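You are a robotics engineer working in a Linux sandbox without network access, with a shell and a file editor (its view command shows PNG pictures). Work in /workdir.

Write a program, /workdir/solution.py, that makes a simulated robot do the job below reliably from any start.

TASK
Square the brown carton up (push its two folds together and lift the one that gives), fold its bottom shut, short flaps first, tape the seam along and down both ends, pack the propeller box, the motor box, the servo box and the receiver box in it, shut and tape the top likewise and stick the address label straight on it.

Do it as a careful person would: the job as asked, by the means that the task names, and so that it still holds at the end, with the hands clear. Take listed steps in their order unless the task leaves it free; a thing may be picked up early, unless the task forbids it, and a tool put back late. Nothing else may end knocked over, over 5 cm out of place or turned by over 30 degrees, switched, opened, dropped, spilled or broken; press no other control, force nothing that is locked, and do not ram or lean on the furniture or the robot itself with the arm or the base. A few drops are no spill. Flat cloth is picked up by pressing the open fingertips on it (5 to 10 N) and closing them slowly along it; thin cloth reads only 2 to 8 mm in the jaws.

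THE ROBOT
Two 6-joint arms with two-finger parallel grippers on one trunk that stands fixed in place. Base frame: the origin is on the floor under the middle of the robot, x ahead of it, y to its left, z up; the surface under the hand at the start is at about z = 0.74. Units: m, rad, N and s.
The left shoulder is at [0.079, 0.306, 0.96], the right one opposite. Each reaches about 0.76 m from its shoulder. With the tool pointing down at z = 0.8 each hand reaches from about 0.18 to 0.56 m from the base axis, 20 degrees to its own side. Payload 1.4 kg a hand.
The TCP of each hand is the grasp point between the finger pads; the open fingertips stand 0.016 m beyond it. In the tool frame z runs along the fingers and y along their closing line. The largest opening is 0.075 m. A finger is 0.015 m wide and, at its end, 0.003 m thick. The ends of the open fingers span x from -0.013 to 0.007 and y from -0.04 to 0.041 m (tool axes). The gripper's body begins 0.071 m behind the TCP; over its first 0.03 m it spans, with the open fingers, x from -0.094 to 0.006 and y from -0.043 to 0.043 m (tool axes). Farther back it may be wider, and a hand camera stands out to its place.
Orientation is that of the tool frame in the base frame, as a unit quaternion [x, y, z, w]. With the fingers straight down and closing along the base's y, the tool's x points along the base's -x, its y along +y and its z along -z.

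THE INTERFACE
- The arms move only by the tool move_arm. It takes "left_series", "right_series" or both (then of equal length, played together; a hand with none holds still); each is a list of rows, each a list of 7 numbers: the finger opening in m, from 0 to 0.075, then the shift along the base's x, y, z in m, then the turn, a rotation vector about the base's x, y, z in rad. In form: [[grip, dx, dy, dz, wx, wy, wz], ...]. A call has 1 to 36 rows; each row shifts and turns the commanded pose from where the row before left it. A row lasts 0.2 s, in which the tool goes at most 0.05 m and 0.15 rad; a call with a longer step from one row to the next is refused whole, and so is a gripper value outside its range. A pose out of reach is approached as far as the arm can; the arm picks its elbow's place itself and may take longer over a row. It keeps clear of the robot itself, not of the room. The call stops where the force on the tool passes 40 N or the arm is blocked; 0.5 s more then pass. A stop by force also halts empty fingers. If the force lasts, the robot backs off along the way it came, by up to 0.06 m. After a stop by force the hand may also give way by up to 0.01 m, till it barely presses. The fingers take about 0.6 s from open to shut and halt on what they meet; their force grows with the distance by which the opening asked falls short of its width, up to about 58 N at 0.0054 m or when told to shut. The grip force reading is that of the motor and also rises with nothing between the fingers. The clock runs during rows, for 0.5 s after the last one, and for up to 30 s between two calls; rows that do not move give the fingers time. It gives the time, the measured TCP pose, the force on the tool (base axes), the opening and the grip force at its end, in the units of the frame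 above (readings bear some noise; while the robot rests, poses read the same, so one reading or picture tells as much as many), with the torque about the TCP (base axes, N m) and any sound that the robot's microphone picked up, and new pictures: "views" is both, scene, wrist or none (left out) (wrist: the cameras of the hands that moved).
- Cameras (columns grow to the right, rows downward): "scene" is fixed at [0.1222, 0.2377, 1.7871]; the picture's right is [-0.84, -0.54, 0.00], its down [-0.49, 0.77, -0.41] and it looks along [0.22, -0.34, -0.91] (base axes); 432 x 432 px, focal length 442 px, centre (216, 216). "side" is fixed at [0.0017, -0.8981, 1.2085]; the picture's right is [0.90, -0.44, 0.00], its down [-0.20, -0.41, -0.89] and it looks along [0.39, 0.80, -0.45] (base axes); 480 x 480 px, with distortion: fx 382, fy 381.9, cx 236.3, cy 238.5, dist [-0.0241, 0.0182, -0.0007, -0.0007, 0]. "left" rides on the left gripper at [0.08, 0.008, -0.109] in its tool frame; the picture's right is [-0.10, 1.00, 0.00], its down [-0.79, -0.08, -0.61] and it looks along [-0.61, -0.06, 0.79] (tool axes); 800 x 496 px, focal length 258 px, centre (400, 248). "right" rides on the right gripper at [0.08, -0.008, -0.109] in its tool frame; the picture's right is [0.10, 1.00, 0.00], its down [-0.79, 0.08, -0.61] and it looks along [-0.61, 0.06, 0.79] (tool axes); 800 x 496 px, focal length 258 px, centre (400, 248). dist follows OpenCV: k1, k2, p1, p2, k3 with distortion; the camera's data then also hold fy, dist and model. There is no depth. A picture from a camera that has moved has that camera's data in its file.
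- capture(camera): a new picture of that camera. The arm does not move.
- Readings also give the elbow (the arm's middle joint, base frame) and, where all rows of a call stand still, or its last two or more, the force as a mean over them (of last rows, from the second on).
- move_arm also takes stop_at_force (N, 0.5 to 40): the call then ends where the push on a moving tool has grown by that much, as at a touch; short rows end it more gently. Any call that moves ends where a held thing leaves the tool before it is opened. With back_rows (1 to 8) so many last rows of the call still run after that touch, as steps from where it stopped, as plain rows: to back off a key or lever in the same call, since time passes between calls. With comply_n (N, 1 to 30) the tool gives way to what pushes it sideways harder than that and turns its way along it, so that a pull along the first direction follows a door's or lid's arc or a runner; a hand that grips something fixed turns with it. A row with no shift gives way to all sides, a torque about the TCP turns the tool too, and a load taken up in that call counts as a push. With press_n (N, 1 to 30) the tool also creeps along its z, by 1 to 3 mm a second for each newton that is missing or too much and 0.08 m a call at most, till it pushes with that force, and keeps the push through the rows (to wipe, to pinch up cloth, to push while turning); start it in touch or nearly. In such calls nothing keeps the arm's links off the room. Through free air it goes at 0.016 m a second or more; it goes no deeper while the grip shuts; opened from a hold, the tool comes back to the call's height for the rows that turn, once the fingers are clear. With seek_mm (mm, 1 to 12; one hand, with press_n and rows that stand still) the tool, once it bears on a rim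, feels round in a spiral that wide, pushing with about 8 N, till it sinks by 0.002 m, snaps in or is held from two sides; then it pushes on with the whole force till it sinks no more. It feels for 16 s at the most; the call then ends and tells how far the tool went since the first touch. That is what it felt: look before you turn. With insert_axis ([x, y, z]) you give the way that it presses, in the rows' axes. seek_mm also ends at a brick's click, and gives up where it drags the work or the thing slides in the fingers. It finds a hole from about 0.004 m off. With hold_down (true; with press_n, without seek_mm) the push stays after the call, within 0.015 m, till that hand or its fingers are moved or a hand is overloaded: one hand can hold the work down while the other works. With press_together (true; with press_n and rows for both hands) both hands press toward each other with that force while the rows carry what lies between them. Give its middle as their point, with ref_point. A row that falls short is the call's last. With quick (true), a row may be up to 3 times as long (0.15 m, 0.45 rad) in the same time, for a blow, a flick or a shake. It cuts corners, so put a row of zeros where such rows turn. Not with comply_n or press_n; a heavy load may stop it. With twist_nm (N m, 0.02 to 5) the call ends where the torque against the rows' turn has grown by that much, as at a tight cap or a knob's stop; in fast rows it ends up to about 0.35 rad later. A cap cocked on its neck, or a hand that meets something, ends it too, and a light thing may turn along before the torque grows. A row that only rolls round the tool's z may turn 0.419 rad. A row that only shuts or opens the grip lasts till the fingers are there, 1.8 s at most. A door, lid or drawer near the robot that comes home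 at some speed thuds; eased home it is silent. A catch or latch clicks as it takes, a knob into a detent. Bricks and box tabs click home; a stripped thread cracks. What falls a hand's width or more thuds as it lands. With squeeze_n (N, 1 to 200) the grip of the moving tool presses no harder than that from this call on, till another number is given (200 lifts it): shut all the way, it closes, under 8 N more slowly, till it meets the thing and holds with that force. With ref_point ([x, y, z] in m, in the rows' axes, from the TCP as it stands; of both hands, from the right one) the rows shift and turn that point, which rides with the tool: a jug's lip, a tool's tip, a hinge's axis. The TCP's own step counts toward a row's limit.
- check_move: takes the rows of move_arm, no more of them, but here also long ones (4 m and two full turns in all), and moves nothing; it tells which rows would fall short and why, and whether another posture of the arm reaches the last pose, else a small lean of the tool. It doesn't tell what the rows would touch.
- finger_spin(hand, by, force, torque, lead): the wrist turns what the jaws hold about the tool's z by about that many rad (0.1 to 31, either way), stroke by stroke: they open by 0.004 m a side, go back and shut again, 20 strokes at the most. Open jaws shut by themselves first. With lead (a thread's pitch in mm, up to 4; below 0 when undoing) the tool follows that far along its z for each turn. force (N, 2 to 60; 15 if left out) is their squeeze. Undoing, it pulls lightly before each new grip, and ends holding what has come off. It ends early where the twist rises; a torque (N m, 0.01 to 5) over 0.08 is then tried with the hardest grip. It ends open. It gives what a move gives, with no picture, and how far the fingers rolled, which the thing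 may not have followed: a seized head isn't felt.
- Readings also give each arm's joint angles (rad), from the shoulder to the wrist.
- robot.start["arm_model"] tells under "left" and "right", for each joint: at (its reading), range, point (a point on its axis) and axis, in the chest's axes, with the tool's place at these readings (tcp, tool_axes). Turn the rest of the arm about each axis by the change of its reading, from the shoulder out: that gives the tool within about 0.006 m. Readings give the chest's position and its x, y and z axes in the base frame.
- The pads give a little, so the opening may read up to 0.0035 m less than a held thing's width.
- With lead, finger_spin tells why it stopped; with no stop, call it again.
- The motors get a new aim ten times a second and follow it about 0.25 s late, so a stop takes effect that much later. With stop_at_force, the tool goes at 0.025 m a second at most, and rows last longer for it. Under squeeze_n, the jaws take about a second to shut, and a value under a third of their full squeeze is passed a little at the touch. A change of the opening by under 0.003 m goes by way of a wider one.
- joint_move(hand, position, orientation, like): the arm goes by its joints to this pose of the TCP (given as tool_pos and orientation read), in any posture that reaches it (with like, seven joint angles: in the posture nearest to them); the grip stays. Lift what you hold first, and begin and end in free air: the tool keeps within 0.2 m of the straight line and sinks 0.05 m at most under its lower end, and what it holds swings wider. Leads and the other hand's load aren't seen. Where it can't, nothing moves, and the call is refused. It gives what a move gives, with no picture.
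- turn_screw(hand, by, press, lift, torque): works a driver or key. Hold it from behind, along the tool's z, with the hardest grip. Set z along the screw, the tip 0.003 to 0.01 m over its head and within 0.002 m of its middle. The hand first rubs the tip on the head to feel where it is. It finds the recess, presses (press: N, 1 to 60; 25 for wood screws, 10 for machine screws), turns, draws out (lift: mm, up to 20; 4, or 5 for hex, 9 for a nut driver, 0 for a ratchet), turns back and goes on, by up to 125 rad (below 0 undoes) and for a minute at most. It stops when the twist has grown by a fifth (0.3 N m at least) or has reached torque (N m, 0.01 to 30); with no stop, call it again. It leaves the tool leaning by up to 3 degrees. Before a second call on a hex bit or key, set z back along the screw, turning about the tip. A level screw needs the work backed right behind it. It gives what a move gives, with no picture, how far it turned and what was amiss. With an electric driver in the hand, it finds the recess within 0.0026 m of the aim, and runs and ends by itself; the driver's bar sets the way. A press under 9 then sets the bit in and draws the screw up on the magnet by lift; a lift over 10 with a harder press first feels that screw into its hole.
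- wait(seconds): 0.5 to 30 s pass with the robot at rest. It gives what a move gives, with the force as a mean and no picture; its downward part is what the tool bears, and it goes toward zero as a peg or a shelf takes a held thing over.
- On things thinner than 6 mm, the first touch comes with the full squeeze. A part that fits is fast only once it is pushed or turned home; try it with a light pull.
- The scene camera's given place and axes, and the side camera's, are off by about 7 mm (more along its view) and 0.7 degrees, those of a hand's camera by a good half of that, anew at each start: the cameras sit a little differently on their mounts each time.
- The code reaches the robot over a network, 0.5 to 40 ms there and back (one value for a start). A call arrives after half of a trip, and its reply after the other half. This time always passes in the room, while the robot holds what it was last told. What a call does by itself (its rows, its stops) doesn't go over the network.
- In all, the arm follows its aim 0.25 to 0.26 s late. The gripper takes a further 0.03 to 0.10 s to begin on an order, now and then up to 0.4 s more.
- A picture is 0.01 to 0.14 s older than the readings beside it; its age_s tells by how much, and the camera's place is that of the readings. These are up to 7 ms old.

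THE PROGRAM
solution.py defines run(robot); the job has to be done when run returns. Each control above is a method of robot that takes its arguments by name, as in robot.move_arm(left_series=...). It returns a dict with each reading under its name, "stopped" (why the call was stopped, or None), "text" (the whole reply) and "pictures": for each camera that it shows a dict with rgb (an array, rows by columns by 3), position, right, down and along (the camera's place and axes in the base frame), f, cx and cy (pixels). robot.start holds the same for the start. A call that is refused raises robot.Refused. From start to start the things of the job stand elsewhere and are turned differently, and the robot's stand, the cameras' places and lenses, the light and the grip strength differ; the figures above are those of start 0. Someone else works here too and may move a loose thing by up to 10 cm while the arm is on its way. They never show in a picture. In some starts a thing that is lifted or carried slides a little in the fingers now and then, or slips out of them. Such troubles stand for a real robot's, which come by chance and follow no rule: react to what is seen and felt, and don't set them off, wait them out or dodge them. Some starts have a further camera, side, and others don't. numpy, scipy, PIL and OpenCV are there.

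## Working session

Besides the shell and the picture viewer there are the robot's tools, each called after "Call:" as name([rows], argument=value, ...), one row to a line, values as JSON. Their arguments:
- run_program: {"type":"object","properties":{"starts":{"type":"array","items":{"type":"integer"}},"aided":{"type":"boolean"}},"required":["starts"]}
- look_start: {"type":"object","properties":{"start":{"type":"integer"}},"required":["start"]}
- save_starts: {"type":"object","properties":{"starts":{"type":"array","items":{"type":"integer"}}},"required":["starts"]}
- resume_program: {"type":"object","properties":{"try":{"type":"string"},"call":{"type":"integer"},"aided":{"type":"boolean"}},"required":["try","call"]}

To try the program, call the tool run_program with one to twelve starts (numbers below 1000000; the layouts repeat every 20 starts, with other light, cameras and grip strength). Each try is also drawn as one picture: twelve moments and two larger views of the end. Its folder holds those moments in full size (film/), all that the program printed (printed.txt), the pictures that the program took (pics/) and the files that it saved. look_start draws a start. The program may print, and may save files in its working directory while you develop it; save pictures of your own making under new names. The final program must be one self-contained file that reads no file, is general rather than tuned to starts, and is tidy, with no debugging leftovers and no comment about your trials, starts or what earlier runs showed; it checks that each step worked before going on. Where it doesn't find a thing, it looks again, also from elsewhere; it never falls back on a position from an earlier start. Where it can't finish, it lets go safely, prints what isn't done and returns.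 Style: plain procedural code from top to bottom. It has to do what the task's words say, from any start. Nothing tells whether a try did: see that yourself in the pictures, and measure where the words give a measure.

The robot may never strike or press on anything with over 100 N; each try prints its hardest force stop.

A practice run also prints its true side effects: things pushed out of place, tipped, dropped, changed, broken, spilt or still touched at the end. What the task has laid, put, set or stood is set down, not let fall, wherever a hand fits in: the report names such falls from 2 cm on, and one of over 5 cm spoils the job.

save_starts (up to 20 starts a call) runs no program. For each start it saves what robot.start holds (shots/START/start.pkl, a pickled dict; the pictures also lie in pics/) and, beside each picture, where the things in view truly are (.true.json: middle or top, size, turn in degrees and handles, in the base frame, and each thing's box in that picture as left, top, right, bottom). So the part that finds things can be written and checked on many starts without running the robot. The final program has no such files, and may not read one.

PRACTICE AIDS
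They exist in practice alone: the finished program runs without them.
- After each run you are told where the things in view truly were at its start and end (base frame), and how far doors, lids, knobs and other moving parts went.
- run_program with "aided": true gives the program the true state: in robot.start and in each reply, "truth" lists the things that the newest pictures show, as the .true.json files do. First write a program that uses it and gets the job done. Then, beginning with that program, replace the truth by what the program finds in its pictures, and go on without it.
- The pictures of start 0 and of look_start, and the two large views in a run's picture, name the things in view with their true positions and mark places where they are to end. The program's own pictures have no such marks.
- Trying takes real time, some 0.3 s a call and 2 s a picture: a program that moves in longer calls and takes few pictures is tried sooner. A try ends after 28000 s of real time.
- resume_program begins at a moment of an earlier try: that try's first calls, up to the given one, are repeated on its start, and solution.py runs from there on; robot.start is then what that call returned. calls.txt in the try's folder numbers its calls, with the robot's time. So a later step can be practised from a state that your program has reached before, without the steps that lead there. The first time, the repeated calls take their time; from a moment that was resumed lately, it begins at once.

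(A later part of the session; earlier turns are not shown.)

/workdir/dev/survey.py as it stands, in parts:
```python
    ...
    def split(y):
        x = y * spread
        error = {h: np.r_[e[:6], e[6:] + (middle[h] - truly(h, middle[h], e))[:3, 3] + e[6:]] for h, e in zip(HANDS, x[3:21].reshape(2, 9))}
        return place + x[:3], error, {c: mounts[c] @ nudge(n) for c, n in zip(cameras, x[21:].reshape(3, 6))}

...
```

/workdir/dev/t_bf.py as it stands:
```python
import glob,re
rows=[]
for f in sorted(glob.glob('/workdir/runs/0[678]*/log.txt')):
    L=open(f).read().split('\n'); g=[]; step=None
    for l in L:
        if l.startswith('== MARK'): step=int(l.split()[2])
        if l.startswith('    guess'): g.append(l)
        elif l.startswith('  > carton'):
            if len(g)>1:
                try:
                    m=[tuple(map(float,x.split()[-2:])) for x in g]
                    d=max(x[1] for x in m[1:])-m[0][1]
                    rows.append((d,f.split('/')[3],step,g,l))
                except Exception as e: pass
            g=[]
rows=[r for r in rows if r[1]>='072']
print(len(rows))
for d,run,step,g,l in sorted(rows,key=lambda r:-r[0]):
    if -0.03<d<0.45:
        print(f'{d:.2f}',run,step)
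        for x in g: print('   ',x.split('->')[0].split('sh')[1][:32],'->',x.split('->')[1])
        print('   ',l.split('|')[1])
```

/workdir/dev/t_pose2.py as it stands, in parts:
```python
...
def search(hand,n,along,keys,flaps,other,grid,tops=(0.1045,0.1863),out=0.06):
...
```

```bash
cd /workdir/dev; sed -i "s/step=int(l.split()\[2\])/step=l.split()[2]/; s#runs/0\[678\]\*#runs/0[78]*#" t_bf.py; python3 t_bf.py | cut -c1-170 | head -150
```

```text
778
0.10 080_start182 8
     3 up [ 0  0 60 80] lo [90 90 90 ->  0.394 -0.121 yaw 26.3 sh 3 up [ 0  1 60 80] lo [90 90 90 90]  0.73 2.48
     3 up [ 0  0 19 37] lo [90 90 90 ->  0.394 -0.122 yaw 26.0 sh 3 up [ 0  0 20 36] lo [90 90 90 90]  0.81 2.58
     TRUE mid 0.390 -0.123 0.052 yaw -63 tilt 90 BB=90 FB=90 LT=58 LW=88 RB=90 RT=79
0.09 080_start182 8
     3 up [ 0  0 60 80] lo [90 90 90 ->  0.394 -0.121 yaw 26.4 sh 3 up [ 0  0 60 80] lo [90 90 90 90]  0.71 2.46
     3 up [0 0 8 0] lo [90 90 90 90] ->  0.394 -0.123 yaw 26.1 sh 3 up [ 0 -1 18  2] lo [90 90 90 90]  0.73 2.38
     3 up [ 0  0 60 80] lo [90 90 90 ->  0.394 -0.121 yaw 26.4 sh 3 up [ 0  0 60 80] lo [90 90 90 90]  0.71 2.46
     3 up [0 0 8 0] lo [90 90 90 90] ->  0.394 -0.122 yaw 26.2 sh 3 up [ 0  0 18 35] lo [90 90 90 90]  0.79 2.55
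     TRUE mid 0.390 -0.123 0.052 yaw -63 tilt 90 BB=90 LT=56 LW=88 RB=90 RT=79
0.05 079_start179 10
     0 up [90 90 90 90] lo [90 90 90 ->  0.386 -0.170 yaw 28.1 sh 1 up [90 90 90 90] lo [90 90 90 90]  0.70 2.17
     0 up [56 55 87 86] lo [90 90 90 ->  0.386 -0.169 yaw 28.1 sh 1 up [81 41 87 86] lo [90 90 90 90]  0.77 2.22
     0 up [90 90 90 90] lo [90 90 90 ->  0.386 -0.170 yaw 28.1 sh 1 up [90 90 90 90] lo [90 90 90 90]  0.70 2.17
     0 up [56 55 87 86] lo [90 90 90 ->  0.386 -0.169 yaw 28.1 sh 1 up [81 41 87 86] lo [90 90 90 90]  0.76 2.21
     TRUE mid 0.385 -0.166 0.052 yaw -62 tilt 90 BT=90 FT=90 LT=90 LW=88 RT=90
0.05 080_start182 8
     3 up [ 0  0 60 80] lo [90 90 90 ->  0.394 -0.121 yaw 26.3 sh 3 up [ 0  1 60 80] lo [90 90 90 90]  0.74 2.48
     3 up [ 0  0 20 37] lo [90 90 90 ->  0.394 -0.122 yaw 26.0 sh 3 up [ 0  0 20 38] lo [90 90 90 90]  0.78 2.53
     TRUE mid 0.390 -0.123 0.052 yaw -63 tilt 90 BB=90 FB=90 LT=58 LW=88 RB=90 RT=79
0.04 079_start179 6
     0 up [1 2 2 0] lo [90 90 90 90] ->  0.386 -0.159 yaw 30.0 sh 0 up [-1  2 -1  6] lo [90 90 90 90]  0.59 2.45
     -0 up [90 90 90 90] lo [2 1 2 0 ->  0.423 -0.146 yaw 20.8 sh -0 up [90 90 90 90] lo [1 1 2 0] L 0.20 1.97
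     0 up [1 2 2 0] lo [90 90 90 90] ->  0.383 -0.156 yaw 30.0 sh 0 up [1 1 0 4] lo [90 90 90 90]  0.64 2.49
     -0 up [90 90 90 90] lo [2 1 2 0 ->  0.425 -0.139 yaw 30.0 sh -0 up [90 90 90 90] lo [1 4 2 0] L 0.46 2.28
     TRUE mid 0.381 -0.154 0.052 yaw -60 tilt 90 BB=90 LB=90 LT=2 LW=88 RB=90
0.03 075_start115 10
     3 up [90 90 90 90] lo [90 90 90 ->  0.396 -0.143 yaw 22.8 sh 3 up [90 90 90 90] lo [90 90 90 90]  0.77 2.55
     3 up [52 54 87 88] lo [90 90 90 ->  0.396 -0.143 yaw 22.8 sh 3 up [47 78 86 86] lo [90 90 90 90]  0.79 2.58
     TRUE mid 0.395 -0.143 0.052 yaw -67 tilt 90 BT=90 FB=90 FT=90 LB=90 LT=90 LW=88 RT=90
0.03 074_start101 6
     1 up [ 1  2  1 -1] lo [90 90 90 ->  0.385 -0.129 yaw 27.8 sh 1 up [1 2 1 1] lo [90 90 90 90]  0.69 2.77
     -1 up [90 90 90 90] lo [ 2  1   ->  0.423 -0.119 yaw 23.0 sh -1 up [90 90 90 90] lo [ 1  1  1 -1] L 0.31 2.31
     1 up [ 1  2  1 -1] lo [90 90 90 ->  0.386 -0.131 yaw 27.8 sh 1 up [1 2 0 4] lo [90 90 90 90]  0.71 2.80
     -1 up [90 90 90 90] lo [ 2  1   ->  0.424 -0.106 yaw 28.0 sh -1 up [90 90 90 90] lo [ 1  3  2 -1] L 0.53 2.58
     TRUE mid 0.387 -0.133 0.052 yaw -62 tilt 90 BB=90 LB=90 LT=2 LW=88
0.03 080_start198 1
     88 up [0 0 0 0] lo [0 0 0 0] L  ->  0.360 -0.196 yaw 2.8 sh 87 up [-3 -1  1 -2] lo [-1 -1  0  0] L 0.94 3.87
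     88 up [0 0 0 0] lo [0 0 0 0] L  ->  0.359 -0.196 yaw 2.5 sh 87 up [-2 -1  0 -1] lo [-1 -1  0  0] L 0.96 3.90
     TRUE mid 0.360 -0.201 0.007 yaw -87 tilt 0 LW=2
0.02 074_start101 2
     3 up [-1  0  1  0] lo [-1  1  3 ->  0.383 -0.126 yaw 3.6 sh -0 up [ 4 -2  1  2] lo [2 2 1 2]  0.70 2.89
     -3 up [ 1 -1  3  1] lo [ 0 -1   ->  0.354 -0.135 yaw -7.3 sh 4 up [-2 -2  6  1] lo [ 0 -1  1  0] L 0.05 0.60
     3 up [-1  0  1  0] lo [-1  1  3 ->  0.383 -0.126 yaw 3.6 sh -0 up [ 4 -2  1  4] lo [2 2 1 2]  0.71 2.91
     -3 up [ 1 -1  3  1] lo [ 0 -1   ->  0.436 -0.180 yaw 3.9 sh 0 up [ 0 -3  5  1] lo [ 0 -1  1  0] L 0.15 1.14
     TRUE mid 0.385 -0.128 0.136 yaw -86 tilt 90 LW=90
0.02 075_start117 5
     -0 up [90 90 90 90] lo [ 1  2   ->  0.398 -0.166 yaw 32.4 sh -0 up [90 90 90 90] lo [ 2  1  0 -1]  0.64 2.57
     -0 up [55 53 86 88] lo [ 1  2   ->  0.397 -0.164 yaw 32.4 sh 1 up [83 71 83 86] lo [ 2  1  0 -1]  0.61 2.54
     -0 up [90 90 90 90] lo [ 1  2   ->  0.398 -0.166 yaw 32.4 sh -0 up [90 90 90 90] lo [ 3  0  0 -1]  0.66 2.59
     -0 up [55 53 86 88] lo [ 1  2   ->  0.398 -0.165 yaw 32.5 sh -0 up [84 42 85 85] lo [ 2  1  0 -1]  0.51 2.37
     TRUE mid 0.399 -0.164 0.136 yaw -57 tilt 90 BB=90 FB=90 LB=90 LW=88 RB=91
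0.02 075_start124 10
     3 up [90 90 90 90] lo [90 90 90 ->  0.384 -0.177 yaw 25.3 sh 2 up [90 90 90 90] lo [90 90 90 90]  0.72 2.20
     3 up [51 54 87 88] lo [90 90 90 ->  0.383 -0.177 yaw 25.4 sh 2 up [76 75 86 88] lo [90 90 90 90]  0.74 2.22
     3 up [90 90 90 90] lo [90 90 90 ->  0.384 -0.177 yaw 25.3 sh 2 up [90 90 90 90] lo [90 90 90 90]  0.72 2.20
     3 up [51 54 87 88] lo [90 90 90 ->  0.384 -0.177 yaw 25.3 sh 2 up [75 75 85 88] lo [90 90 90 90]  0.75 2.22
     TRUE mid 0.386 -0.177 0.052 yaw -64 tilt 90 BT=90 FT=90 LT=90 LW=88 RT=90
0.02 077_start154 2
     3 up [0 0 2 0] lo [ 1 -1  0  0] ->  0.380 -0.154 yaw 4.4 sh -1 up [ 5 -3  3 -1] lo [2 2 0 0]  0.60 2.12
     -3 up [-1  1  0  0] lo [0 0 2 0 ->  0.374 -0.240 yaw 4.1 sh -11 up [-2  0  3 -3] lo [0 0 2 0] L 0.07 -0.00
     3 up [0 0 2 0] lo [ 1 -1  0  0] ->  0.380 -0.154 yaw 4.4 sh -1 up [ 5 -3  3  2] lo [2 2 0 1]  0.61 2.14
     -3 up [-1  1  0  0] lo [0 0 2 0 ->  0.368 -0.222 yaw 4.4 sh -2 up [-12   1   0   0] lo [0 0 2 0] L 0.06 -0.05
     TRUE mid 0.381 -0.159 0.136 yaw -86 tilt 90 BT=2 LW=89
0.02 077_start154 6
     -2 up [90 90 90 90] lo [ 1  0   ->  0.388 -0.177 yaw 8.9 sh -2 up [90 90 90 90] lo [ 0  1  2 -1] L 0.67 2.38
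     -2 up [90 90 90 90] lo [ 1  0   ->  0.388 -0.166 yaw 36.9 sh -2 up [90 90 90 90] lo [ 0  0  2 -2]  0.10 1.14
     -2 up [90 90 90 90] lo [ 1  0   ->  0.388 -0.177 yaw 8.9 sh -2 up [90 90 90 90] lo [ 0  1  2 -1] L 0.68 2.40
     -2 up [90 90 90 90] lo [ 1  0   ->  0.349 -0.175 yaw 8.4 sh -2 up [90 90 90 90] lo [-1 -1  2 -2]  0.58 2.22
     TRUE mid 0.389 -0.184 0.089 yaw -82 tilt 180 BB=90 FB=90 LB=90 LT=2 LW=88 RB=90
0.02 079_start176 7
     -1 up [-1  1  3  1] lo [90 90 9 ->  0.383 -0.154 yaw 31.8 sh -1 up [ 0 -1  3  1] lo [90 90 90 90]  0.68 2.37
     -1 up [-1  1  3  1] lo [90 90 9 ->  0.382 -0.153 yaw 31.8 sh -1 up [ 0 -1  4  1] lo [90 90 90 90]  0.70 2.39
     TRUE mid 0.380 -0.155 0.052 yaw -59 tilt 90 BB=90 FB=90 FT=-2 LW=91 RB=90
0.02 079_start179 1
     0 up [0 0 0 0] lo [0 0 0 0] L  ->  0.389 -0.198 yaw -12.2 sh -2 up [-2  0  0  1] lo [0 0 1 3] L 0.65 2.95
     35 up [0 0 0 0] lo [0 0 0 0] L  ->  0.377 -0.252 yaw -12.0 sh 42 up [ 0 -1  1 -3] lo [0 0 0 0] L 0.21 1.35
     60 up [0 0 0 0] lo [0 0 0 0] L  ->  0.382 -0.223 yaw -12.0 sh 57 up [ 0  0 -3  0] lo [0 0 0 0] L 0.13 1.30
     88 up [0 0 0 0] lo [0 0 0 0] L  ->  0.370 -0.277 yaw -12.0 sh 89 up [0 0 1 0] lo [0 0 0 0] L 0.18 1.10
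     0 up [0 0 0 0] lo [0 0 0 0] L  ->  0.389 -0.198 yaw -12.2 sh -2 up [-2  0  0  0] lo [ 0  0  1 -1] L 0.67 2.97
     35 up [0 0 0 0] lo [0 0 0 0] L  ->  0.393 -0.174 yaw -11.9 sh 15 up [-2  0  2 -1] lo [0 0 0 0] L 0.60 2.73
     60 up [0 0 0 0] lo [0 0 0 0] L  ->  0.398 -0.149 yaw -12.0 sh 43 up [-5  0 -6  0] lo [0 0 0 0] L 0.29 1.90
     88 up [0 0 0 0] lo [0 0 0 0] L  ->  0.394 -0.159 yaw -11.9 sh 89 up [-3  0  0 -2] lo [0 0 0 0] L 0.20 1.40
     TRUE mid 0.387 -0.198 0.089 yaw -103 tilt 0 LW=93
0.02 080_start183 2
     3 up [ 0  0 -1  0] lo [-1 -2  1 ->  0.389 -0.149 yaw 4.9 sh -1 up [ 4 -3  2 -1] lo [1 2 1 0]  0.67 2.55
     -3 up [-2 -1  1 -1] lo [ 0  0 - ->  0.448 -0.155 yaw -16.0 sh 1 up [-3 -1  4 -1] lo [ 0  0 -1  0] L 0.07 0.31
     3 up [ 0  0 -1  0] lo [-1 -2  1 ->  0.389 -0.150 yaw 4.9 sh -1 up [ 4 -3  1  0] lo [1 2 1 0]  0.67 2.57
     -3 up [-2 -1  1 -1] lo [ 0  0 - ->  0.400 -0.155 yaw 3.9 sh 4 up [-2 -1  1 -2] lo [ 0  0 -1  0] L 0.14 0.65
     TRUE mid 0.388 -0.149 0.136 yaw -85 tilt 90 LW=89
0.02 080_start189 6
     1 up [ 3  3 -1  0] lo [90 90 90 ->  0.391 -0.157 yaw 27.5 sh 1 up [ 7  1 -1  3] lo [90 90 90 90]  0.63 2.70
     -1 up [90 90 90 90] lo [ 3  3 - ->  0.417 -0.158 yaw 10.6 sh -1 up [90 90 90 90] lo [ 3  3 -1  0] L 0.10 1.79
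     1 up [ 3  3 -1  0] lo [90 90 90 ->  0.390 -0.155 yaw 27.5 sh 1 up [ 2  1 -1  3] lo [90 90 90 90]  0.65 2.72
     -1 up [90 90 90 90] lo [ 3  3 - ->  0.430 -0.131 yaw 27.6 sh -1 up [90 90 90 90] lo [3 4 0 0] L 0.50 2.56
     TRUE mid 0.390 -0.158 0.052 yaw -63 tilt 90 BB=90 LB=90 LT=2 LW=88 RB=90
0.02 080_start195 6
     -2 up [2 2 5 0] lo [90 90 90 90 ->  0.397 -0.130 yaw 30.7 sh -2 up [1 2 0 4] lo [90 90 90 90]  0.65 2.80
     2 up [90 90 90 90] lo [2 2 5 0] ->  0.405 -0.140 yaw 10.4 sh 2 up [90 90 90 90] lo [2 2 5 0] L 0.10 1.64
     -2 up [2 2 5 0] lo [90 90 90 90 ->  0.396 -0.130 yaw 30.7 sh -2 up [1 2 0 4] lo [90 90 90 90]  0.66 2.82
     2 up [90 90 90 90] lo [2 2 5 0] ->  0.426 -0.106 yaw 30.7 sh 2 up [90 90 90 90] lo [1 5 5 0] L 0.54 2.63
     TRUE mid 0.396 -0.129 0.052 yaw -59 tilt 90 BB=90 FB=90 LB=90 LT=2 LW=90 RB=90
0.02 080_start197 5
     -0 up [90 90 90 90] lo [ 1  2 - ->  0.402 -0.166 yaw 32.5 sh -0 up [90 90 90 90] lo [ 2  2  0 -2]  0.64 2.73
     -0 up [53 53 85 92] lo [ 1  2 - ->  0.401 -0.164 yaw 32.7 sh 1 up [79 61 85 92] lo [ 2  2 -1 -2]  0.58 2.64
     -0 up [90 90 90 90] lo [ 1  2 - ->  0.403 -0.167 yaw 32.5 sh -0 up [90 90 90 90] lo [ 3  2  0 -2]  0.65 2.75
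     -0 up [53 53 85 92] lo [ 1  2 - ->  0.402 -0.165 yaw 32.7 sh -1 up [77 72 84 92] lo [ 2  2 -1 -2]  0.56 2.64
     TRUE mid 0.404 -0.164 0.136 yaw -57 tilt 90 BB=90 FB=90 LB=91 LW=88 RB=90
0.01 074_start101 6
     -1 up [90 90 90 90] lo [2 0 0 0 ->  0.386 -0.144 yaw 9.2 sh -1 up [90 90 90 90] lo [ 2  1  1 -1] L 0.69 2.73
     -1 up [90 90 90 90] lo [2 0 0 0 ->  0.391 -0.141 yaw 41.2 sh -1 up [90 90 90 90] lo [2 0 0 0]  0.10 1.36
     -1 up [90 90 90 90] lo [2 0 0 0 ->  0.386 -0.144 yaw 9.2 sh -1 up [90 90 90 90] lo [ 2  1  1 -1] L 0.70 2.74
     -1 up [90 90 90 90] lo [2 0 0 0 ->  0.347 -0.143 yaw 8.9 sh -1 up [90 90 90 90] lo [-1  1  0  1]  0.64 2.60
     TRUE yaw -80 tilt 180 BB=90 FB=90 LB=90 LT=2 LW=88 RB=90
0.01 074_start103 2
     0 up [ 4 -2  2 -2] lo [ 1  2 -2 ->  0.390 -0.156 yaw 31.6 sh 1 up [ 0 -1 -4  1] lo [ 1  3 -2  1]  0.50 2.61
     2 up [ 4 -2  2 -2] lo [ 1  2 -2 ->  0.401 -0.153 yaw 9.3 sh 6 up [ 1 -1  1  3] lo [ 1  2 -2  0]  0.06 1.68
     0 up [ 4 -2  2 -2] lo [ 1  2 -2 ->  0.390 -0.156 yaw 31.6 sh 1 up [ 0 -1 -4  1] lo [ 1  3 -2  1]  0.50 2.62
     2 up [ 4 -2  2 -2] lo [ 1  2 -2 ->  0.390 -0.156 yaw 31.6 sh 1 up [ 0 -1 -4  1] lo [ 1  3 -2  1]  0.51 2.62
     TRUE mid 0.388 -0.153 0.136 yaw -59 tilt 90 LB=-6 LW=89
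0.01 074_start111 5
     -3 up [90 90 90 90] lo [ 1  2   ->  0.378 -0.139 yaw 36.2 sh -2 up [90 90 90 90] lo [ 1  1  2 -1]  0.67 2.92
     -3 up [54 53 86 88] lo [ 1  2   ->  0.378 -0.139 yaw 36.1 sh -2 up [57 65 85 85] lo [ 1  1  2 -1]  0.67 2.87
     -3 up [90 90 90 90] lo [ 1  2   ->  0.378 -0.139 yaw 36.2 sh -2 up [90 90 90 90] lo [ 1  1  2 -1]  0.68 2.93
     -3 up [54 53 86 88] lo [ 1  2   ->  0.378 -0.139 yaw 36.1 sh -2 up [63 53 86 85] lo [ 1  1  3 -1]  0.60 2.78
     TRUE mid 0.378 -0.137 0.136 yaw -53 tilt 90 BB=90 FB=90 LB=91 LW=88 RB=90
0.01 075_start116 2
     3 up [-1 -2  3 -1] lo [ 0 -2  0 ->  0.364 -0.154 yaw 5.5 sh -1 up [1 0 1 0] lo [0 2 0 0]  0.73 2.76
     -3 up [-2  0  0  2] lo [-2 -1   ->  0.362 -0.225 yaw 3.2 sh -4 up [-3  0  5 10] lo [-2 -1  3 -1] L 0.09 0.94
     3 up [-1 -2  3 -1] lo [ 0 -2  0 ->  0.364 -0.154 yaw 5.5 sh -1 up [1 0 1 0] lo [0 2 0 0]  0.74 2.77
     -3 up [-2  0  0  2] lo [-2 -1   ->  0.415 -0.210 yaw 5.4 sh 4 up [-5  0 -4 -3] lo [-2 -1  3 -1] L 0.15 1.15
     TRUE mid 0.364 -0.154 0.136 yaw -85 tilt 90 BT=2 LW=88
0.01 075_start117 7
     1 up [-2  1  7 -1] lo [90 90 90 ->  0.400 -0.154 yaw 27.7 sh 1 up [-1  0  6 -1] lo [90 90 90 90]  0.62 2.21
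     1 up [-2  1  7 -1] lo [90 90 90 ->  0.400 -0.154 yaw 27.7 sh 1 up [-1  0  6 -1] lo [90 90 90 90]  0.62 2.22
     TRUE mid 0.400 -0.153 0.052 yaw -62 tilt 90 BB=90 FT=-2 LB=90 LW=88 RB=90
0.01 075_start120 6
     -2 up [90 90 90 90] lo [2 1 0 0 ->  0.381 -0.175 yaw 9.2 sh -2 up [90 90 90 90] lo [ 2  1  2 -1] L 0.65 2.40
     -2 up [90 90 90 90] lo [2 1 0 0 ->  0.382 -0.165 yaw 38.7 sh -2 up [90 90 90 90] lo [2 1 0 0]  0.09 1.15
     -2 up [90 90 90 90] lo [2 1 0 0 ->  0.381 -0.175 yaw 9.2 sh -2 up [90 90 90 90] lo [ 2  1  1 -1] L 0.66 2.41
     -2 up [90 90 90 90] lo [2 1 0 0 ->  0.343 -0.173 yaw 9.2 sh -1 up [90 90 90 90] lo [-1  0  0  0]  0.56 2.24
     TRUE mid 0.385 -0.175 0.089 yaw -81 tilt 180 BB=90 FB=90 LB=90 LW=88 RB=90
0.01 075_start124 2
     3 up [-1 -1  1 -1] lo [ 3 -4  0 ->  0.371 -0.153 yaw 4.7 sh 0 up [2 0 2 0] lo [ 0 -3  0  0]  0.59 2.21
     -3 up [-4  3  0 -1] lo [-1 -1   ->  0.365 -0.203 yaw 4.2 sh -4 up [-4  3  3 -4] lo [-1 -1  1 -1] L 0.12 0.65
     3 up [-1 -1  1 -1] lo [ 3 -4  0 ->  0.371 -0.153 yaw 4.7 sh 0 up [2 0 2 0] lo [ 0 -3  0  0]  0.59 2.22
     -3 up [-4  3  0 -1] lo [-1 -1   ->  0.365 -0.203 yaw 4.2 sh -4 up [-4  3  3 -3] lo [-1 -1  1 -1] L 0.11 0.65
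     TRUE mid 0.372 -0.152 0.136 yaw -85 tilt 90 BT=2 LW=89
0.01 077_start152 1Traceback (most recent call last):
  File "/workdir/dev/t_bf.py", line 22, in <module>
    print('   ',l.split('|')[1])
    ~~~~~^^^^^^^^^^^^^^^^^^^^^^^
BrokenPipeError: [Errno 32] Broken pipe
```

```bash
cd /workdir/dev; cat > t_bf.py <<'E'
import glob,re,collections
import numpy as np
D=collections.defaultdict(list)
for f in sorted(glob.glob('/workdir/runs/0[78]*/log.txt')):
    if f.split('/')[3]<'072': continue
    L=open(f).read().split('\n'); g=[]; step=None
    for l in L:
        if l.startswith('== MARK'): step=l.split()[2]
        if l.startswith('    guess'): g.append(l)
        elif l.startswith('  > carton'):
            try:
                a=[float(x.split()[-1]) for x in g if x.split('->')[0]==g[0].split('->')[0]]
                b=[float(x.split()[-1]) for x in g if x.split('->')[0]!=g[0].split('->')[0]]
                if b: D[int(step)].append((round(max(b)-max(a),2),f.split('/')[3]))
            except Exception: pass
            g=[]
for s in sorted(D):
    v=sorted(D[s])[::-1]; print(s,len(v),'median',v[len(v)//2][0],[x[0] for x in v[:10]],v[0][1])
E
python3 t_bf.py; for r in 161 164 190 195; do echo == $r; ./G 080_start$r | cut -c1-200 | head -30; done
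```

```text
1 95 median -0.5 [0.03, 0.01, 0.0, 0.0, 0.0, 0.0, 0.0, 0.0, 0.0, 0.0] 080_start198
2 135 median -1.02 [0.01, 0.01, 0.01, 0.01, 0.0, 0.0, 0.0, 0.0, 0.0, 0.0] 080_start182
3 67 median -0.41 [-0.13, -0.14, -0.17, -0.17, -0.18, -0.18, -0.2, -0.21, -0.22, -0.22] 073_start98
4 62 median -0.66 [-0.26, -0.28, -0.28, -0.31, -0.35, -0.35, -0.37, -0.37, -0.38, -0.38] 075_start115
5 68 median -0.09 [0.27, 0.01, -0.01, -0.02, -0.03, -0.03, -0.03, -0.04, -0.04, -0.04] 080_start195
6 133 median -0.7 [-0.03, -0.05, -0.06, -0.08, -0.09, -0.09, -0.1, -0.1, -0.11, -0.12] 080_start194
8 69 median -0.22 [0.1, 0.09, 0.07, 0.05, -0.01, -0.01, -0.03, -0.03, -0.04, -0.05] 080_start182
9 62 median -0.13 [0.06, -0.03, -0.07, -0.07, -0.07, -0.07, -0.07, -0.07, -0.07, -0.08] 073_start98
10 61 median -0.06 [0.05, 0.03, 0.02, 0.01, 0.01, 0.01, -0.01, -0.01, -0.01, -0.01] 079_start179
== 161
1== MARK 0 find the things: call 1 t=1 wall 2 cpu 1
39  > survey [ 0.333 -0.066 -0.225] [0.221 1.322 3.045 1.599 1.457 2.594 2.358 1.542 1.367 0.86  2.547 1.629 1.93  1.379 0.685 1.001 0.903] 0.0
39  > leaflet [ 0.28  -0.001 -0.009] -13.433 0.8413
43  > spot gun [ 0.292 -0.406 -0.048] 1.09 0.97 [0.001 0.001 0.005] | err [2. 5.] 0 z 0.029 age 0
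47  > spot propeller box [ 0.531 -0.11   1.326] 1.15 0.97 [0.001 0.002 0.005] | err [4. 5.] 1 z 0.017 age 0
51  > spot motor box [ 0.298  0.363 -0.111] 0.66 0.96 [0.002 0.001 0.009] | err [7. 6.] -0 z 0.020 age 0
51  > spot servo box [ 0.394  0.185 -0.555] 1.13 0.97 [0.002 0.001 0.012] | err [8. 3.] -3 z 0.018 age 0
51  > spot receiver box [ 0.405  0.276 -1.391] 1.06 0.89 [0.001 0.001 0.015] | err [8. 5.] 0 z 0.013 age 0
51  > spot label [ 0.535  0.246 -0.225] 1.20 0.91 [0.002 0.001 0.017] | err [4. 3.] 0 z 0.075 age 0
52== MARK 1 square the carton up: call 52 t=120 wall 268 cpu 48
52  > move gun right (180, -15, 0) [ 0.3   -0.48   0.175] (180, -15, 0)
57  > spot gun [ 0.287 -0.408 -0.041] 0.44 0.86 [0.002 0.002 0.006] | err [-3.  3.] 1 z 0.029 age 0
62  > shut gun 0.0219
76  > spot gun [ 0.304 -0.478  0.164] 0.41 0.78 [0.002 0.002 0.005] | err [-3.  4.] 0 z 0.029 age 0
77  > move propeller box right (180, 10, 0) [ 0.52  -0.42   2.094] (0, 10, 0)
80  > spot propeller box [ 0.531 -0.111  1.312] 0.73 0.99 [0.002 0.002 0.005] | err [4. 4.] 0 z 0.017 age 0
86  > shut propeller box 0.0349
97  > spot propeller box [ 0.521 -0.421  2.108] 0.69 0.96 [0.002 0.002 0.005] | err [-1. -0.] -0 z 0.017 age 0
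98  > move servo box left (180, 0, 0) [ 0.3  0.2 -0. ] (180, 0, 0)
103  > spot servo box [ 0.387  0.187 -0.52 ] 0.65 0.97 [0.002 0.002 0.007] | err [1. 5.] -1 z 0.018 age 0
109  > shut servo box 0.0418
122  > spot servo box [0.299 0.202 0.   ] 0.58 0.95 [0.002 0.002 0.008] | err [-2.  8.] 0 z 0.018 age 0
123  > pitch [0, -12]
137  > table [-0.005 -0.001]
151  > carton 0.357 -0.066 yaw -8.0 sh 87 up [-2 -1  0  0] lo [ 0 -1  0  0] L share 0.88 | TRUE mid 0.356 -0.070 0.007 yaw -98 tilt 0 LW=2
151  > pitch [12, 0]
165  > table [-0.003 -0.002]
173  > sunk 0.0044
177  > height -0.0027
182  > show bent mid 0.352 -0.084 0.064 yaw -98 tilt 0 LW=135
== 164
1== MARK 0 find the things: call 1 t=1 wall 1 cpu 1
39  > survey [ 0.296 -0.222 -0.142] [0.453 2.974 1.623 3.238 3.283 1.427 2.232 2.162 1.067 0.931 1.287 1.332 0.894 1.038 1.425 0.743] 0.0
39  > leaflet [ 0.313 -0.019 -0.082] -12.8246 0.9089
43  > spot gun [ 0.305 -0.491 -0.388] 0.98 0.95 [0.001 0.001 0.006] | err [ 0. -3.] 1 z 0.029 age 0
47  > spot propeller box [ 0.518 -0.167  1.152] 1.06 0.91 [0.001 0.001 0.008] | err [ 1. -1.] -2 z 0.017 age 0
51  > spot motor box [ 0.308  0.058 -0.244] 1.14 0.97 [0.001 0.001 0.015] | err [0. 0.] 1 z 0.020 age 0
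51  > spot servo box [0.384 0.043 1.373] 0.98 0.88 [0.002 0.001 0.022] | err [ 0. -1.] 2 z 0.018 age 0
51  > spot receiver box [ 0.339  0.188 -1.599] 1.04 0.82 [0.001 0.001 0.009] | err [1. 0.] -1 z 0.013 age 0
51  > spot label [ 0.549  0.082 -0.469] 0.96 0.84 [0.002 0.001 0.016] | err [ 0. -2.] -1 z 0.075 age 0
52== MARK 1 square the carton up: call 52 t=109 wall 238 cpu 45
52  > move gun right (180, -10, 0) [ 0.3  -0.62 -0.  ] (180, -10, 0)
57  > spot gun [ 0.306 -0.49  -0.39 ] 0.56 0.79 [0.002 0.002 0.005] | err [ 1. -2.] 1 z 0.029 age 0
62  > shut gun 0.0224
73  > spot gun [ 0.307 -0.611 -0.059] 0.43 0.87 [0.002 0.002 0.005] | err [-0. -0.] -0 z 0.029 age 0
74  > move propeller box right (180, 0, 0) [ 0.48  -0.5    1.047] (180, 0, 0)
77  > spot propeller box [ 0.518 -0.167  1.184] 0.77 0.99 [0.002 0.002 0.005] | err [ 1. -1.] -0 z 0.017 age 0
84  > shut propeller box 0.0348
98  > spot propeller box [ 0.479 -0.499  1.025] 0.71 0.99 [0.002 0.002 0.005] | err [-0. -1.] -0 z 0.017 age 0
99  > move servo box right (180, 0, 0) [ 0.2   -0.5    2.094] (0, 0, 0)
104  > spot servo box [0.384 0.047 1.353] 0.67 0.98 [0.002 0.002 0.007] | err [0. 3.] 1 z 0.018 age 0
111  > shut servo box 0.0418
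122  > spot servo box [ 0.199 -0.5    2.102] 0.64 0.96 [0.002 0.002 0.008] | err [-1. -4.] 0 z 0.018 age 0
123  > pitch [-6, -12]
137  > table [-0.004  0.002]
152  > carton 0.356 -0.224 yaw -8.4 sh 88 up [-2 -2  0  0] lo [-1  0  1  0] L share 0.91 | TRUE mid 0.359 -0.223 0.007 yaw -98 tilt 0 LW=2
152  > pitch [0, 0]
168  > table [-0.005  0.001]
177  > sunk 0.0039
181  > height -0.0011
186  > show bent mid 0.369 -0.137 0.064 yaw -98 tilt 0 LW=135
== 190
1== MARK 0 find the things: call 1 t=1 wall 1 cpu 2
39  > survey [ 0.396 -0.181 -0.318] [0.228 0.355 0.433 0.865 0.862 1.024 1.451 1.566 1.96  1.382 2.469 0.758 1.015 1.082 0.867 1.263 1.002] 0.0001
39  > leaflet [0.264 0.031 0.097] -12.644 0.891
43  > spot gun [ 0.356 -0.47  -0.278] 1.14 0.95 [0.001 0.001 0.005] | err [ 5. -5.] 0 z 0.029 age 0
47  > spot propeller box [ 0.582 -0.217  1.312] 1.14 0.99 [0.001 0.002 0.006] | err [ 5. -2.] 0 z 0.017 age 0
51  > spot motor box [0.363 0.113 0.152] 1.05 0.96 [0.001 0.001 0.01 ] | err [ 1. -2.] 1 z 0.020 age 0
51  > spot servo box [ 0.415  0.247 -0.878] 1.06 0.98 [0.001 0.001 0.008] | err [ 1. -0.] 1 z 0.018 age 0
51  > spot receiver box [ 0.49   0.115 -1.011] 1.09 0.97 [0.001 0.001 0.012] | err [ 3. -3.] 0 z 0.013 age 0
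51  > spot label [ 0.63   0.136 -0.705] 1.09 0.93 [0.002 0.001 0.014] | err [1. 1.] -0 z 0.075 age 0
52== MARK 1 square the carton up: call 52 t=108 wall 264 cpu 46
52  > move gun right (180, -10, 0) [ 0.28 -0.56 -0.  ] (180, -10, 0)
57  > spot gun [ 0.351 -0.468 -0.271] 0.54 0.60 [0.002 0.002 0.005] | err [ 0. -3.] 0 z 0.029 age 0
#63 t=118 take<move R e=-6,9,10 a=3 F=-1,0,2 g=35.3  STOP row 1 (right hand): passed its limit at 40 N (the readings are from after the stop)
63Trouble: stopped in row 1 (right hand): the force on the tool passed its limit at 40 N (the readings are from after the stop); the commanded pose is now the measured one
63  > TROUBLE stopped in row 1 (right hand): the force on the tool passed its limit at 40 N (the readings are from after the stop); the commanded pose is now the measured one @ play<go<take<move<make_
65  > show trouble mid 0.395 -0.179 0.007 yaw -108 tilt 0 
82  > carton 0.396 -0.182 yaw -18.5 sh 87 up [-1 -2  0  0] lo [-1  0  1  1] L share 0.96 | TRUE LW=2
82  > slide gun right [ 0.39  -0.443  0.81 ] [ 0.  0. -1.] [-0.016 -0.058  0.   ]
95  > spot gun [ 0.347 -0.515 -0.329] 0.48 0.55 [0.002 0.002 0.007] | err [ 4. -8.] 0 z 0.029 age 0
100  > spot gun [ 0.349 -0.512 -0.33 ] 1.11 0.93 [0.001 0.001 0.005] | err [ 6. -5.] 0 z 0.029 age 0
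100  > move gun right (180, 0, 0) [ 0.28 -0.56 -0.  ] (180, 0, 0)
105  > spot gun [ 0.343 -0.512 -0.33 ] 0.74 0.71 [0.002 0.002 0.005] | err [-0. -5.] 0 z 0.029 age 0
109  > shut gun 0.022
122  > spot gun [ 0.282 -0.56   0.016] 0.54 0.76 [0.002 0.002 0.005] | err [-1. -4.] -0 z 0.029 age 0
123  > move propeller box right (0, 0, 0) [ 0.52  -0.44   1.047] (180, 0, 0)
128  > spot propeller box [ 0.581 -0.221  1.316] 0.74 0.99 [0.002 0.002 0.005] | err [ 4. -6.] 0 z 0.017 age 0
135  > shut propeller box 0.0349
148  > spot propeller box [ 0.521 -0.439  1.045] 0.69 0.89 [0.002 0.002 0.005] | err [ 2. -3.] -0 z 0.017 age 0
149  > pitch [0, 0]
164  > table [-0.002  0.003]
== 195
1== MARK 0 find the things: call 1 t=1 wall 2 cpu 2
39  > survey [ 0.361 -0.048 -0.047] [0.117 0.577 2.119 0.837 1.024 1.2   1.624 1.085 0.997 1.03  0.576 0.381 1.371 1.037 0.297 0.898 0.73 ] 0.0001
39  > leaflet [ 0.28  -0.043 -0.098] -8.3461 0.8191
43  > spot gun [ 0.321 -0.346 -0.123] 1.07 0.95 [0.001 0.001 0.006] | err [ 2. -1.] -0 z 0.029 age 0
47  > spot propeller box [ 0.572 -0.145  1.304] 1.13 0.98 [0.001 0.002 0.009] | err [ 1. -2.] 1 z 0.017 age 0
51  > spot motor box [0.555 0.314 0.068] 1.11 0.97 [0.001 0.001 0.023] | err [1. 1.] -2 z 0.020 age 0
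51  > spot servo box [0.447 0.28  1.374] 1.11 0.90 [0.001 0.001 0.021] | err [0. 2.] -2 z 0.018 age 0
51  > spot receiver box [ 0.318  0.245 -0.426] 1.06 0.96 [0.001 0.001 0.01 ] | err [-1.  1.] -0 z 0.013 age 0
51  > spot label [ 0.646  0.232 -0.095] 0.97 0.95 [0.002 0.001 0.019] | err [-1.  2.] -0 z 0.075 age 0
52== MARK 1 square the carton up: call 52 t=118 wall 264 cpu 47
52  > move gun right (180, -15, 0) [ 0.46  -0.4    0.698] (180, -15, 0)
55  > spot gun [ 0.314 -0.345 -0.106] 0.50 0.89 [0.002 0.002 0.005] | err [-5.  0.] 1 z 0.029 age 0
59  > shut gun 0.0224
68  > spot gun [ 0.467 -0.398  0.696] 0.42 0.71 [0.002 0.002 0.006] | err [-2. -1.] -0 z 0.029 age 0
69  > move propeller box right (180, 20, 0) [ 0.28  -0.42   1.047] (0, 20, 0)
74  > spot propeller box [ 0.571 -0.14   1.298] 0.74 0.99 [0.002 0.002 0.005] | err [0. 3.] 0 z 0.017 age 0
82  > shut propeller box 0.0347
93  > spot propeller box [ 0.282 -0.424  1.059] 0.65 0.99 [0.002 0.002 0.005] | err [-3. -3.] 1 z 0.017 age 0
94  > pitch [0, 12]
107  > table [-0.001  0.002]
116  > sunk 0.003
120  > height -0.0013
125  > show bent mid 0.358 -0.080 0.064 yaw -92 tilt 0 LW=135
129  > show bent mid 0.358 -0.134 0.088 yaw -92 tilt 0 LW=99
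138  > carton 0.359 -0.141 yaw -2.5 sh -3 up [1 0 4 0] lo [0 0 0 0] L share 0.69 | TRUE mid 0.358 -0.143 0.089 yaw -92 tilt 0 LW=93
139== MARK 2 stand it up: call 139 t=257 wall 399 cpu 62
163  > carton 0.382 -0.125 yaw 4.6 sh -1 up [ 4 -2  2  1] lo [1 3 1 0]  share 0.72 | TRUE mid 0.384 -0.125 0.136 yaw -85 tilt 90 LW=89
174  > pinched [0.003 0.003]
190  > carton 0.392 -0.124 yaw 32.3 sh 0 up [-1 -1 -3  0] lo [0 2 1 0]  share 0.67 | TRUE mid 0.393 -0.126 0.136 yaw -57 tilt 90 LB=-5 LW=89
191== MARK 3 fold the bottom's short flaps: call 191 t=346 wall 482 cpu 73
```

```bash
cd /workdir/dev; cat > t_bf.py <<'E'
import glob,re,collections
import numpy as np
def up(s): return np.array(list(map(float,re.search(r'up \[([^\]]*)\]',s).group(1).split())))
for w in (0.2,0.35):
  D=collections.defaultdict(list)
  def m(x):
    a,b=x.split('->'); return float(x.split()[-1])-w*np.radians(abs(up(a)-up(b)).max())
  for f in sorted(glob.glob('/workdir/runs/0[78]*/log.txt')):
    if f.split('/')[3]<'072': continue
    L=open(f).read().split('\n'); g=[]; step=None
    for l in L:
        if l.startswith('== MARK'): step=l.split()[2]
        if l.startswith('    guess'): g.append(l)
        elif l.startswith('  > carton'):
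            try:
                a=[m(x) for x in g if x.split('->')[0]==g[0].split('->')[0]]
                b=[m(x) for x in g if x.split('->')[0]!=g[0].split('->')[0]]
                if b: D[int(step)].append((round(float(max(b)-max(a)),2),f.split('/')[3]))
            except Exception: pass
            g=[]
  for s in (3,4,5,6,8,9,10):
    v=sorted(D[s])[::-1]; print(w,s,len(v),'median',v[len(v)//2][0],[x[0] for x in v[:7]],[x[1][-8:] for x in v[:3]])
E
python3 t_bf.py
```

```text
0.2 3 67 median -0.43 [-0.12, -0.17, -0.17, -0.18, -0.19, -0.19, -0.23] ['_start87', '_start97', '_start95']
0.2 4 62 median -0.67 [-0.3, -0.3, -0.31, -0.34, -0.37, -0.37, -0.37] ['start102', '_start98', 'start115']
0.2 5 68 median -0.16 [0.27, -0.01, -0.04, -0.09, -0.09, -0.1, -0.1] ['start195', '_start95', 'start131']
0.2 6 133 median -0.69 [-0.03, -0.05, -0.05, -0.08, -0.09, -0.09, -0.1] ['start194', 'start176', 'start160']
0.2 8 69 median -0.24 [0.1, 0.05, 0.05, -0.01, -0.03, -0.06, -0.06] ['start182', 'start182', '_start88']
0.2 9 62 median -0.16 [0.14, -0.07, -0.09, -0.09, -0.09, -0.1, -0.1] ['_start98', 'start183', 'start179']
0.2 10 61 median -0.12 [-0.02, -0.03, -0.03, -0.04, -0.05, -0.05, -0.06] ['start141', 'start183', '_start95']
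0.35 3 67 median -0.44 [-0.11, -0.17, -0.17, -0.19, -0.19, -0.21, -0.24] ['_start87', '_start97', '_start95']
0.35 4 62 median -0.68 [-0.31, -0.32, -0.34, -0.36, -0.37, -0.37, -0.39] ['_start98', 'start102', 'start115']
0.35 5 68 median -0.23 [0.26, -0.03, -0.05, -0.11, -0.12, -0.13, -0.13] ['start195', '_start95', 'start131']
0.35 6 133 median -0.68 [-0.03, -0.04, -0.05, -0.08, -0.09, -0.09, -0.1] ['start194', 'start176', 'start160']
0.35 8 69 median -0.27 [0.1, 0.05, 0.04, -0.02, -0.08, -0.08, -0.08] ['start182', 'start182', '_start88']
0.35 9 62 median -0.18 [0.21, -0.09, -0.11, -0.11, -0.11, -0.12, -0.12] ['_start98', 'start183', 'start179']
0.35 10 61 median -0.16 [-0.03, -0.04, -0.06, -0.06, -0.07, -0.08, -0.08] ['start141', 'start183', 'start112']
```

```bash
cd /workdir/runs; for r in 073_start98 0*_start88; do echo $r; awk '/== MARK/{s=$3} (s==8||s==9)&&/guess|> carton|TROUBLE/{print s,$0}' $r/log.txt | sed 's/lo \[[^]]*\]//g; s/guess [^u]*up/g/; s/-> [^u]*up/->/' | cut -c1-170 | head -24; done
```

```text
073_start98
8     g [ 0  0 60 80]   -> [ 3 -1 61 80]   0.79
8     g [-3 -1  3  3]   -> [-3 -1  5 10]   0.67
8   > carton 0.388 -0.164 yaw 28.8 sh 3 up [ 3 -1 61 80]   share 0.79 | TRUE mid 0.389 -0.168 0.052 yaw -61 tilt 90 BB=90 FB=90 LT=56 LW=88 RB=90 RT=73
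9     g [52 52 88 88]   -> [54 53 88 88]   0.22
9     g [ 0 88 88 88]   -> [ 0 88 88 88]   0.08
9     g [ 0 65 88 88]   -> [ 0 57 88 88]   0.19
9     g [ 3 -1 61 80]   -> [ 1  4 61 80]   0.04
9     g [52 52 88 88]   -> [80 59 88 88]   0.62
9     g [ 0 88 88 88]   -> [ 4 85 88 88]   0.68
9     g [ 0 65 88 88]   -> [ 4 69 88 88]   0.63
9     g [ 3 -1 61 80]   -> [ 4  4 59 80]   0.65
9   > carton 0.334 -0.181 yaw 39.6 sh 3 up [ 4 85 88 88]   share 0.68 | TRUE mid 0.334 -0.185 0.052 yaw -50 tilt 90 BB=90 FB=90 FT=24 LT=88 LW=88 RB=90 RT=80
9   > TROUBLE the long flaps do not lie over the short ones @ require<long_flaps<attempt
9     g [ 4 85 88 88]   -> [ 4 85 88 88]   0.67
9     g [ 4 85 88 88]   -> [ 4 85 88 88]   0.66
9   > carton 0.333 -0.180 yaw 39.6 sh 3 up [ 4 85 88 88]   share 0.67 | TRUE mid 0.334 -0.185 0.052 yaw -50 tilt 90 BB=90 FB=90 FT=24 LB=90 LT=88 LW=88 RB=90 RT=80
9   > TROUBLE the left hand finds no free way @ require<travel<hover<clamp_and_carry<to_work_spot<long_flaps
9     g [ 4 85 88 88]   -> [ 4 85 88 88]   0.71
9     g [ 4 85 88 88]   -> [ 4 85 88 88]   0.71
9   > carton 0.333 -0.181 yaw 40.2 sh 2 up [ 4 85 88 88]   share 0.71 | TRUE mid 0.334 -0.185 0.052 yaw -50 tilt 90 BB=90 FB=90 FT=24 LT=88 LW=88 RB=90 RT=80
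9   > TROUBLE the left hand finds no free way @ require<travel<hover<clamp_and_carry<to_work_spot<long_flaps
073_start88
8     g [ 0  0 60 80]   -> [ 2 -1 60 79]   0.77
8     g [ 2 -1  5 -1]   -> [-2 -1  7  6]   0.84
8   > carton 0.389 -0.142 yaw 26.6 sh 3 up [-2 -1  7  6]   share 0.84 | TRUE mid 0.386 -0.140 0.052 yaw -63 tilt 90 BB=90 FB=90 LT=58 LW=88 RB=90 RT=79
8   > TROUBLE a short flap still stands up @ require<short_flaps<attempt
8     g [-2 -1  7  6]   -> [-2 -1  8 11]   0.85
8   > carton 0.389 -0.142 yaw 26.6 sh 3 up [-2 -1  8 11]   share 0.85 | TRUE mid 0.386 -0.140 0.052 yaw -63 tilt 90 FB=90 LT=58 LW=88 RB=90 RT=79
8   > TROUBLE the carton has moved @ require<check_unmoved<fold_short<short_flaps<attempt
8     g [-2 -1  8 11]   -> [-2 -1  9 15]   0.85
8   > carton 0.388 -0.142 yaw 26.6 sh 3 up [-2 -1  9 15]   share 0.85 | TRUE mid 0.386 -0.140 0.052 yaw -63 tilt 90 FB=90 LT=58 LW=88 RB=90 RT=79
8   > TROUBLE the carton has moved @ require<check_unmoved<fold_short<short_flaps<attempt
```

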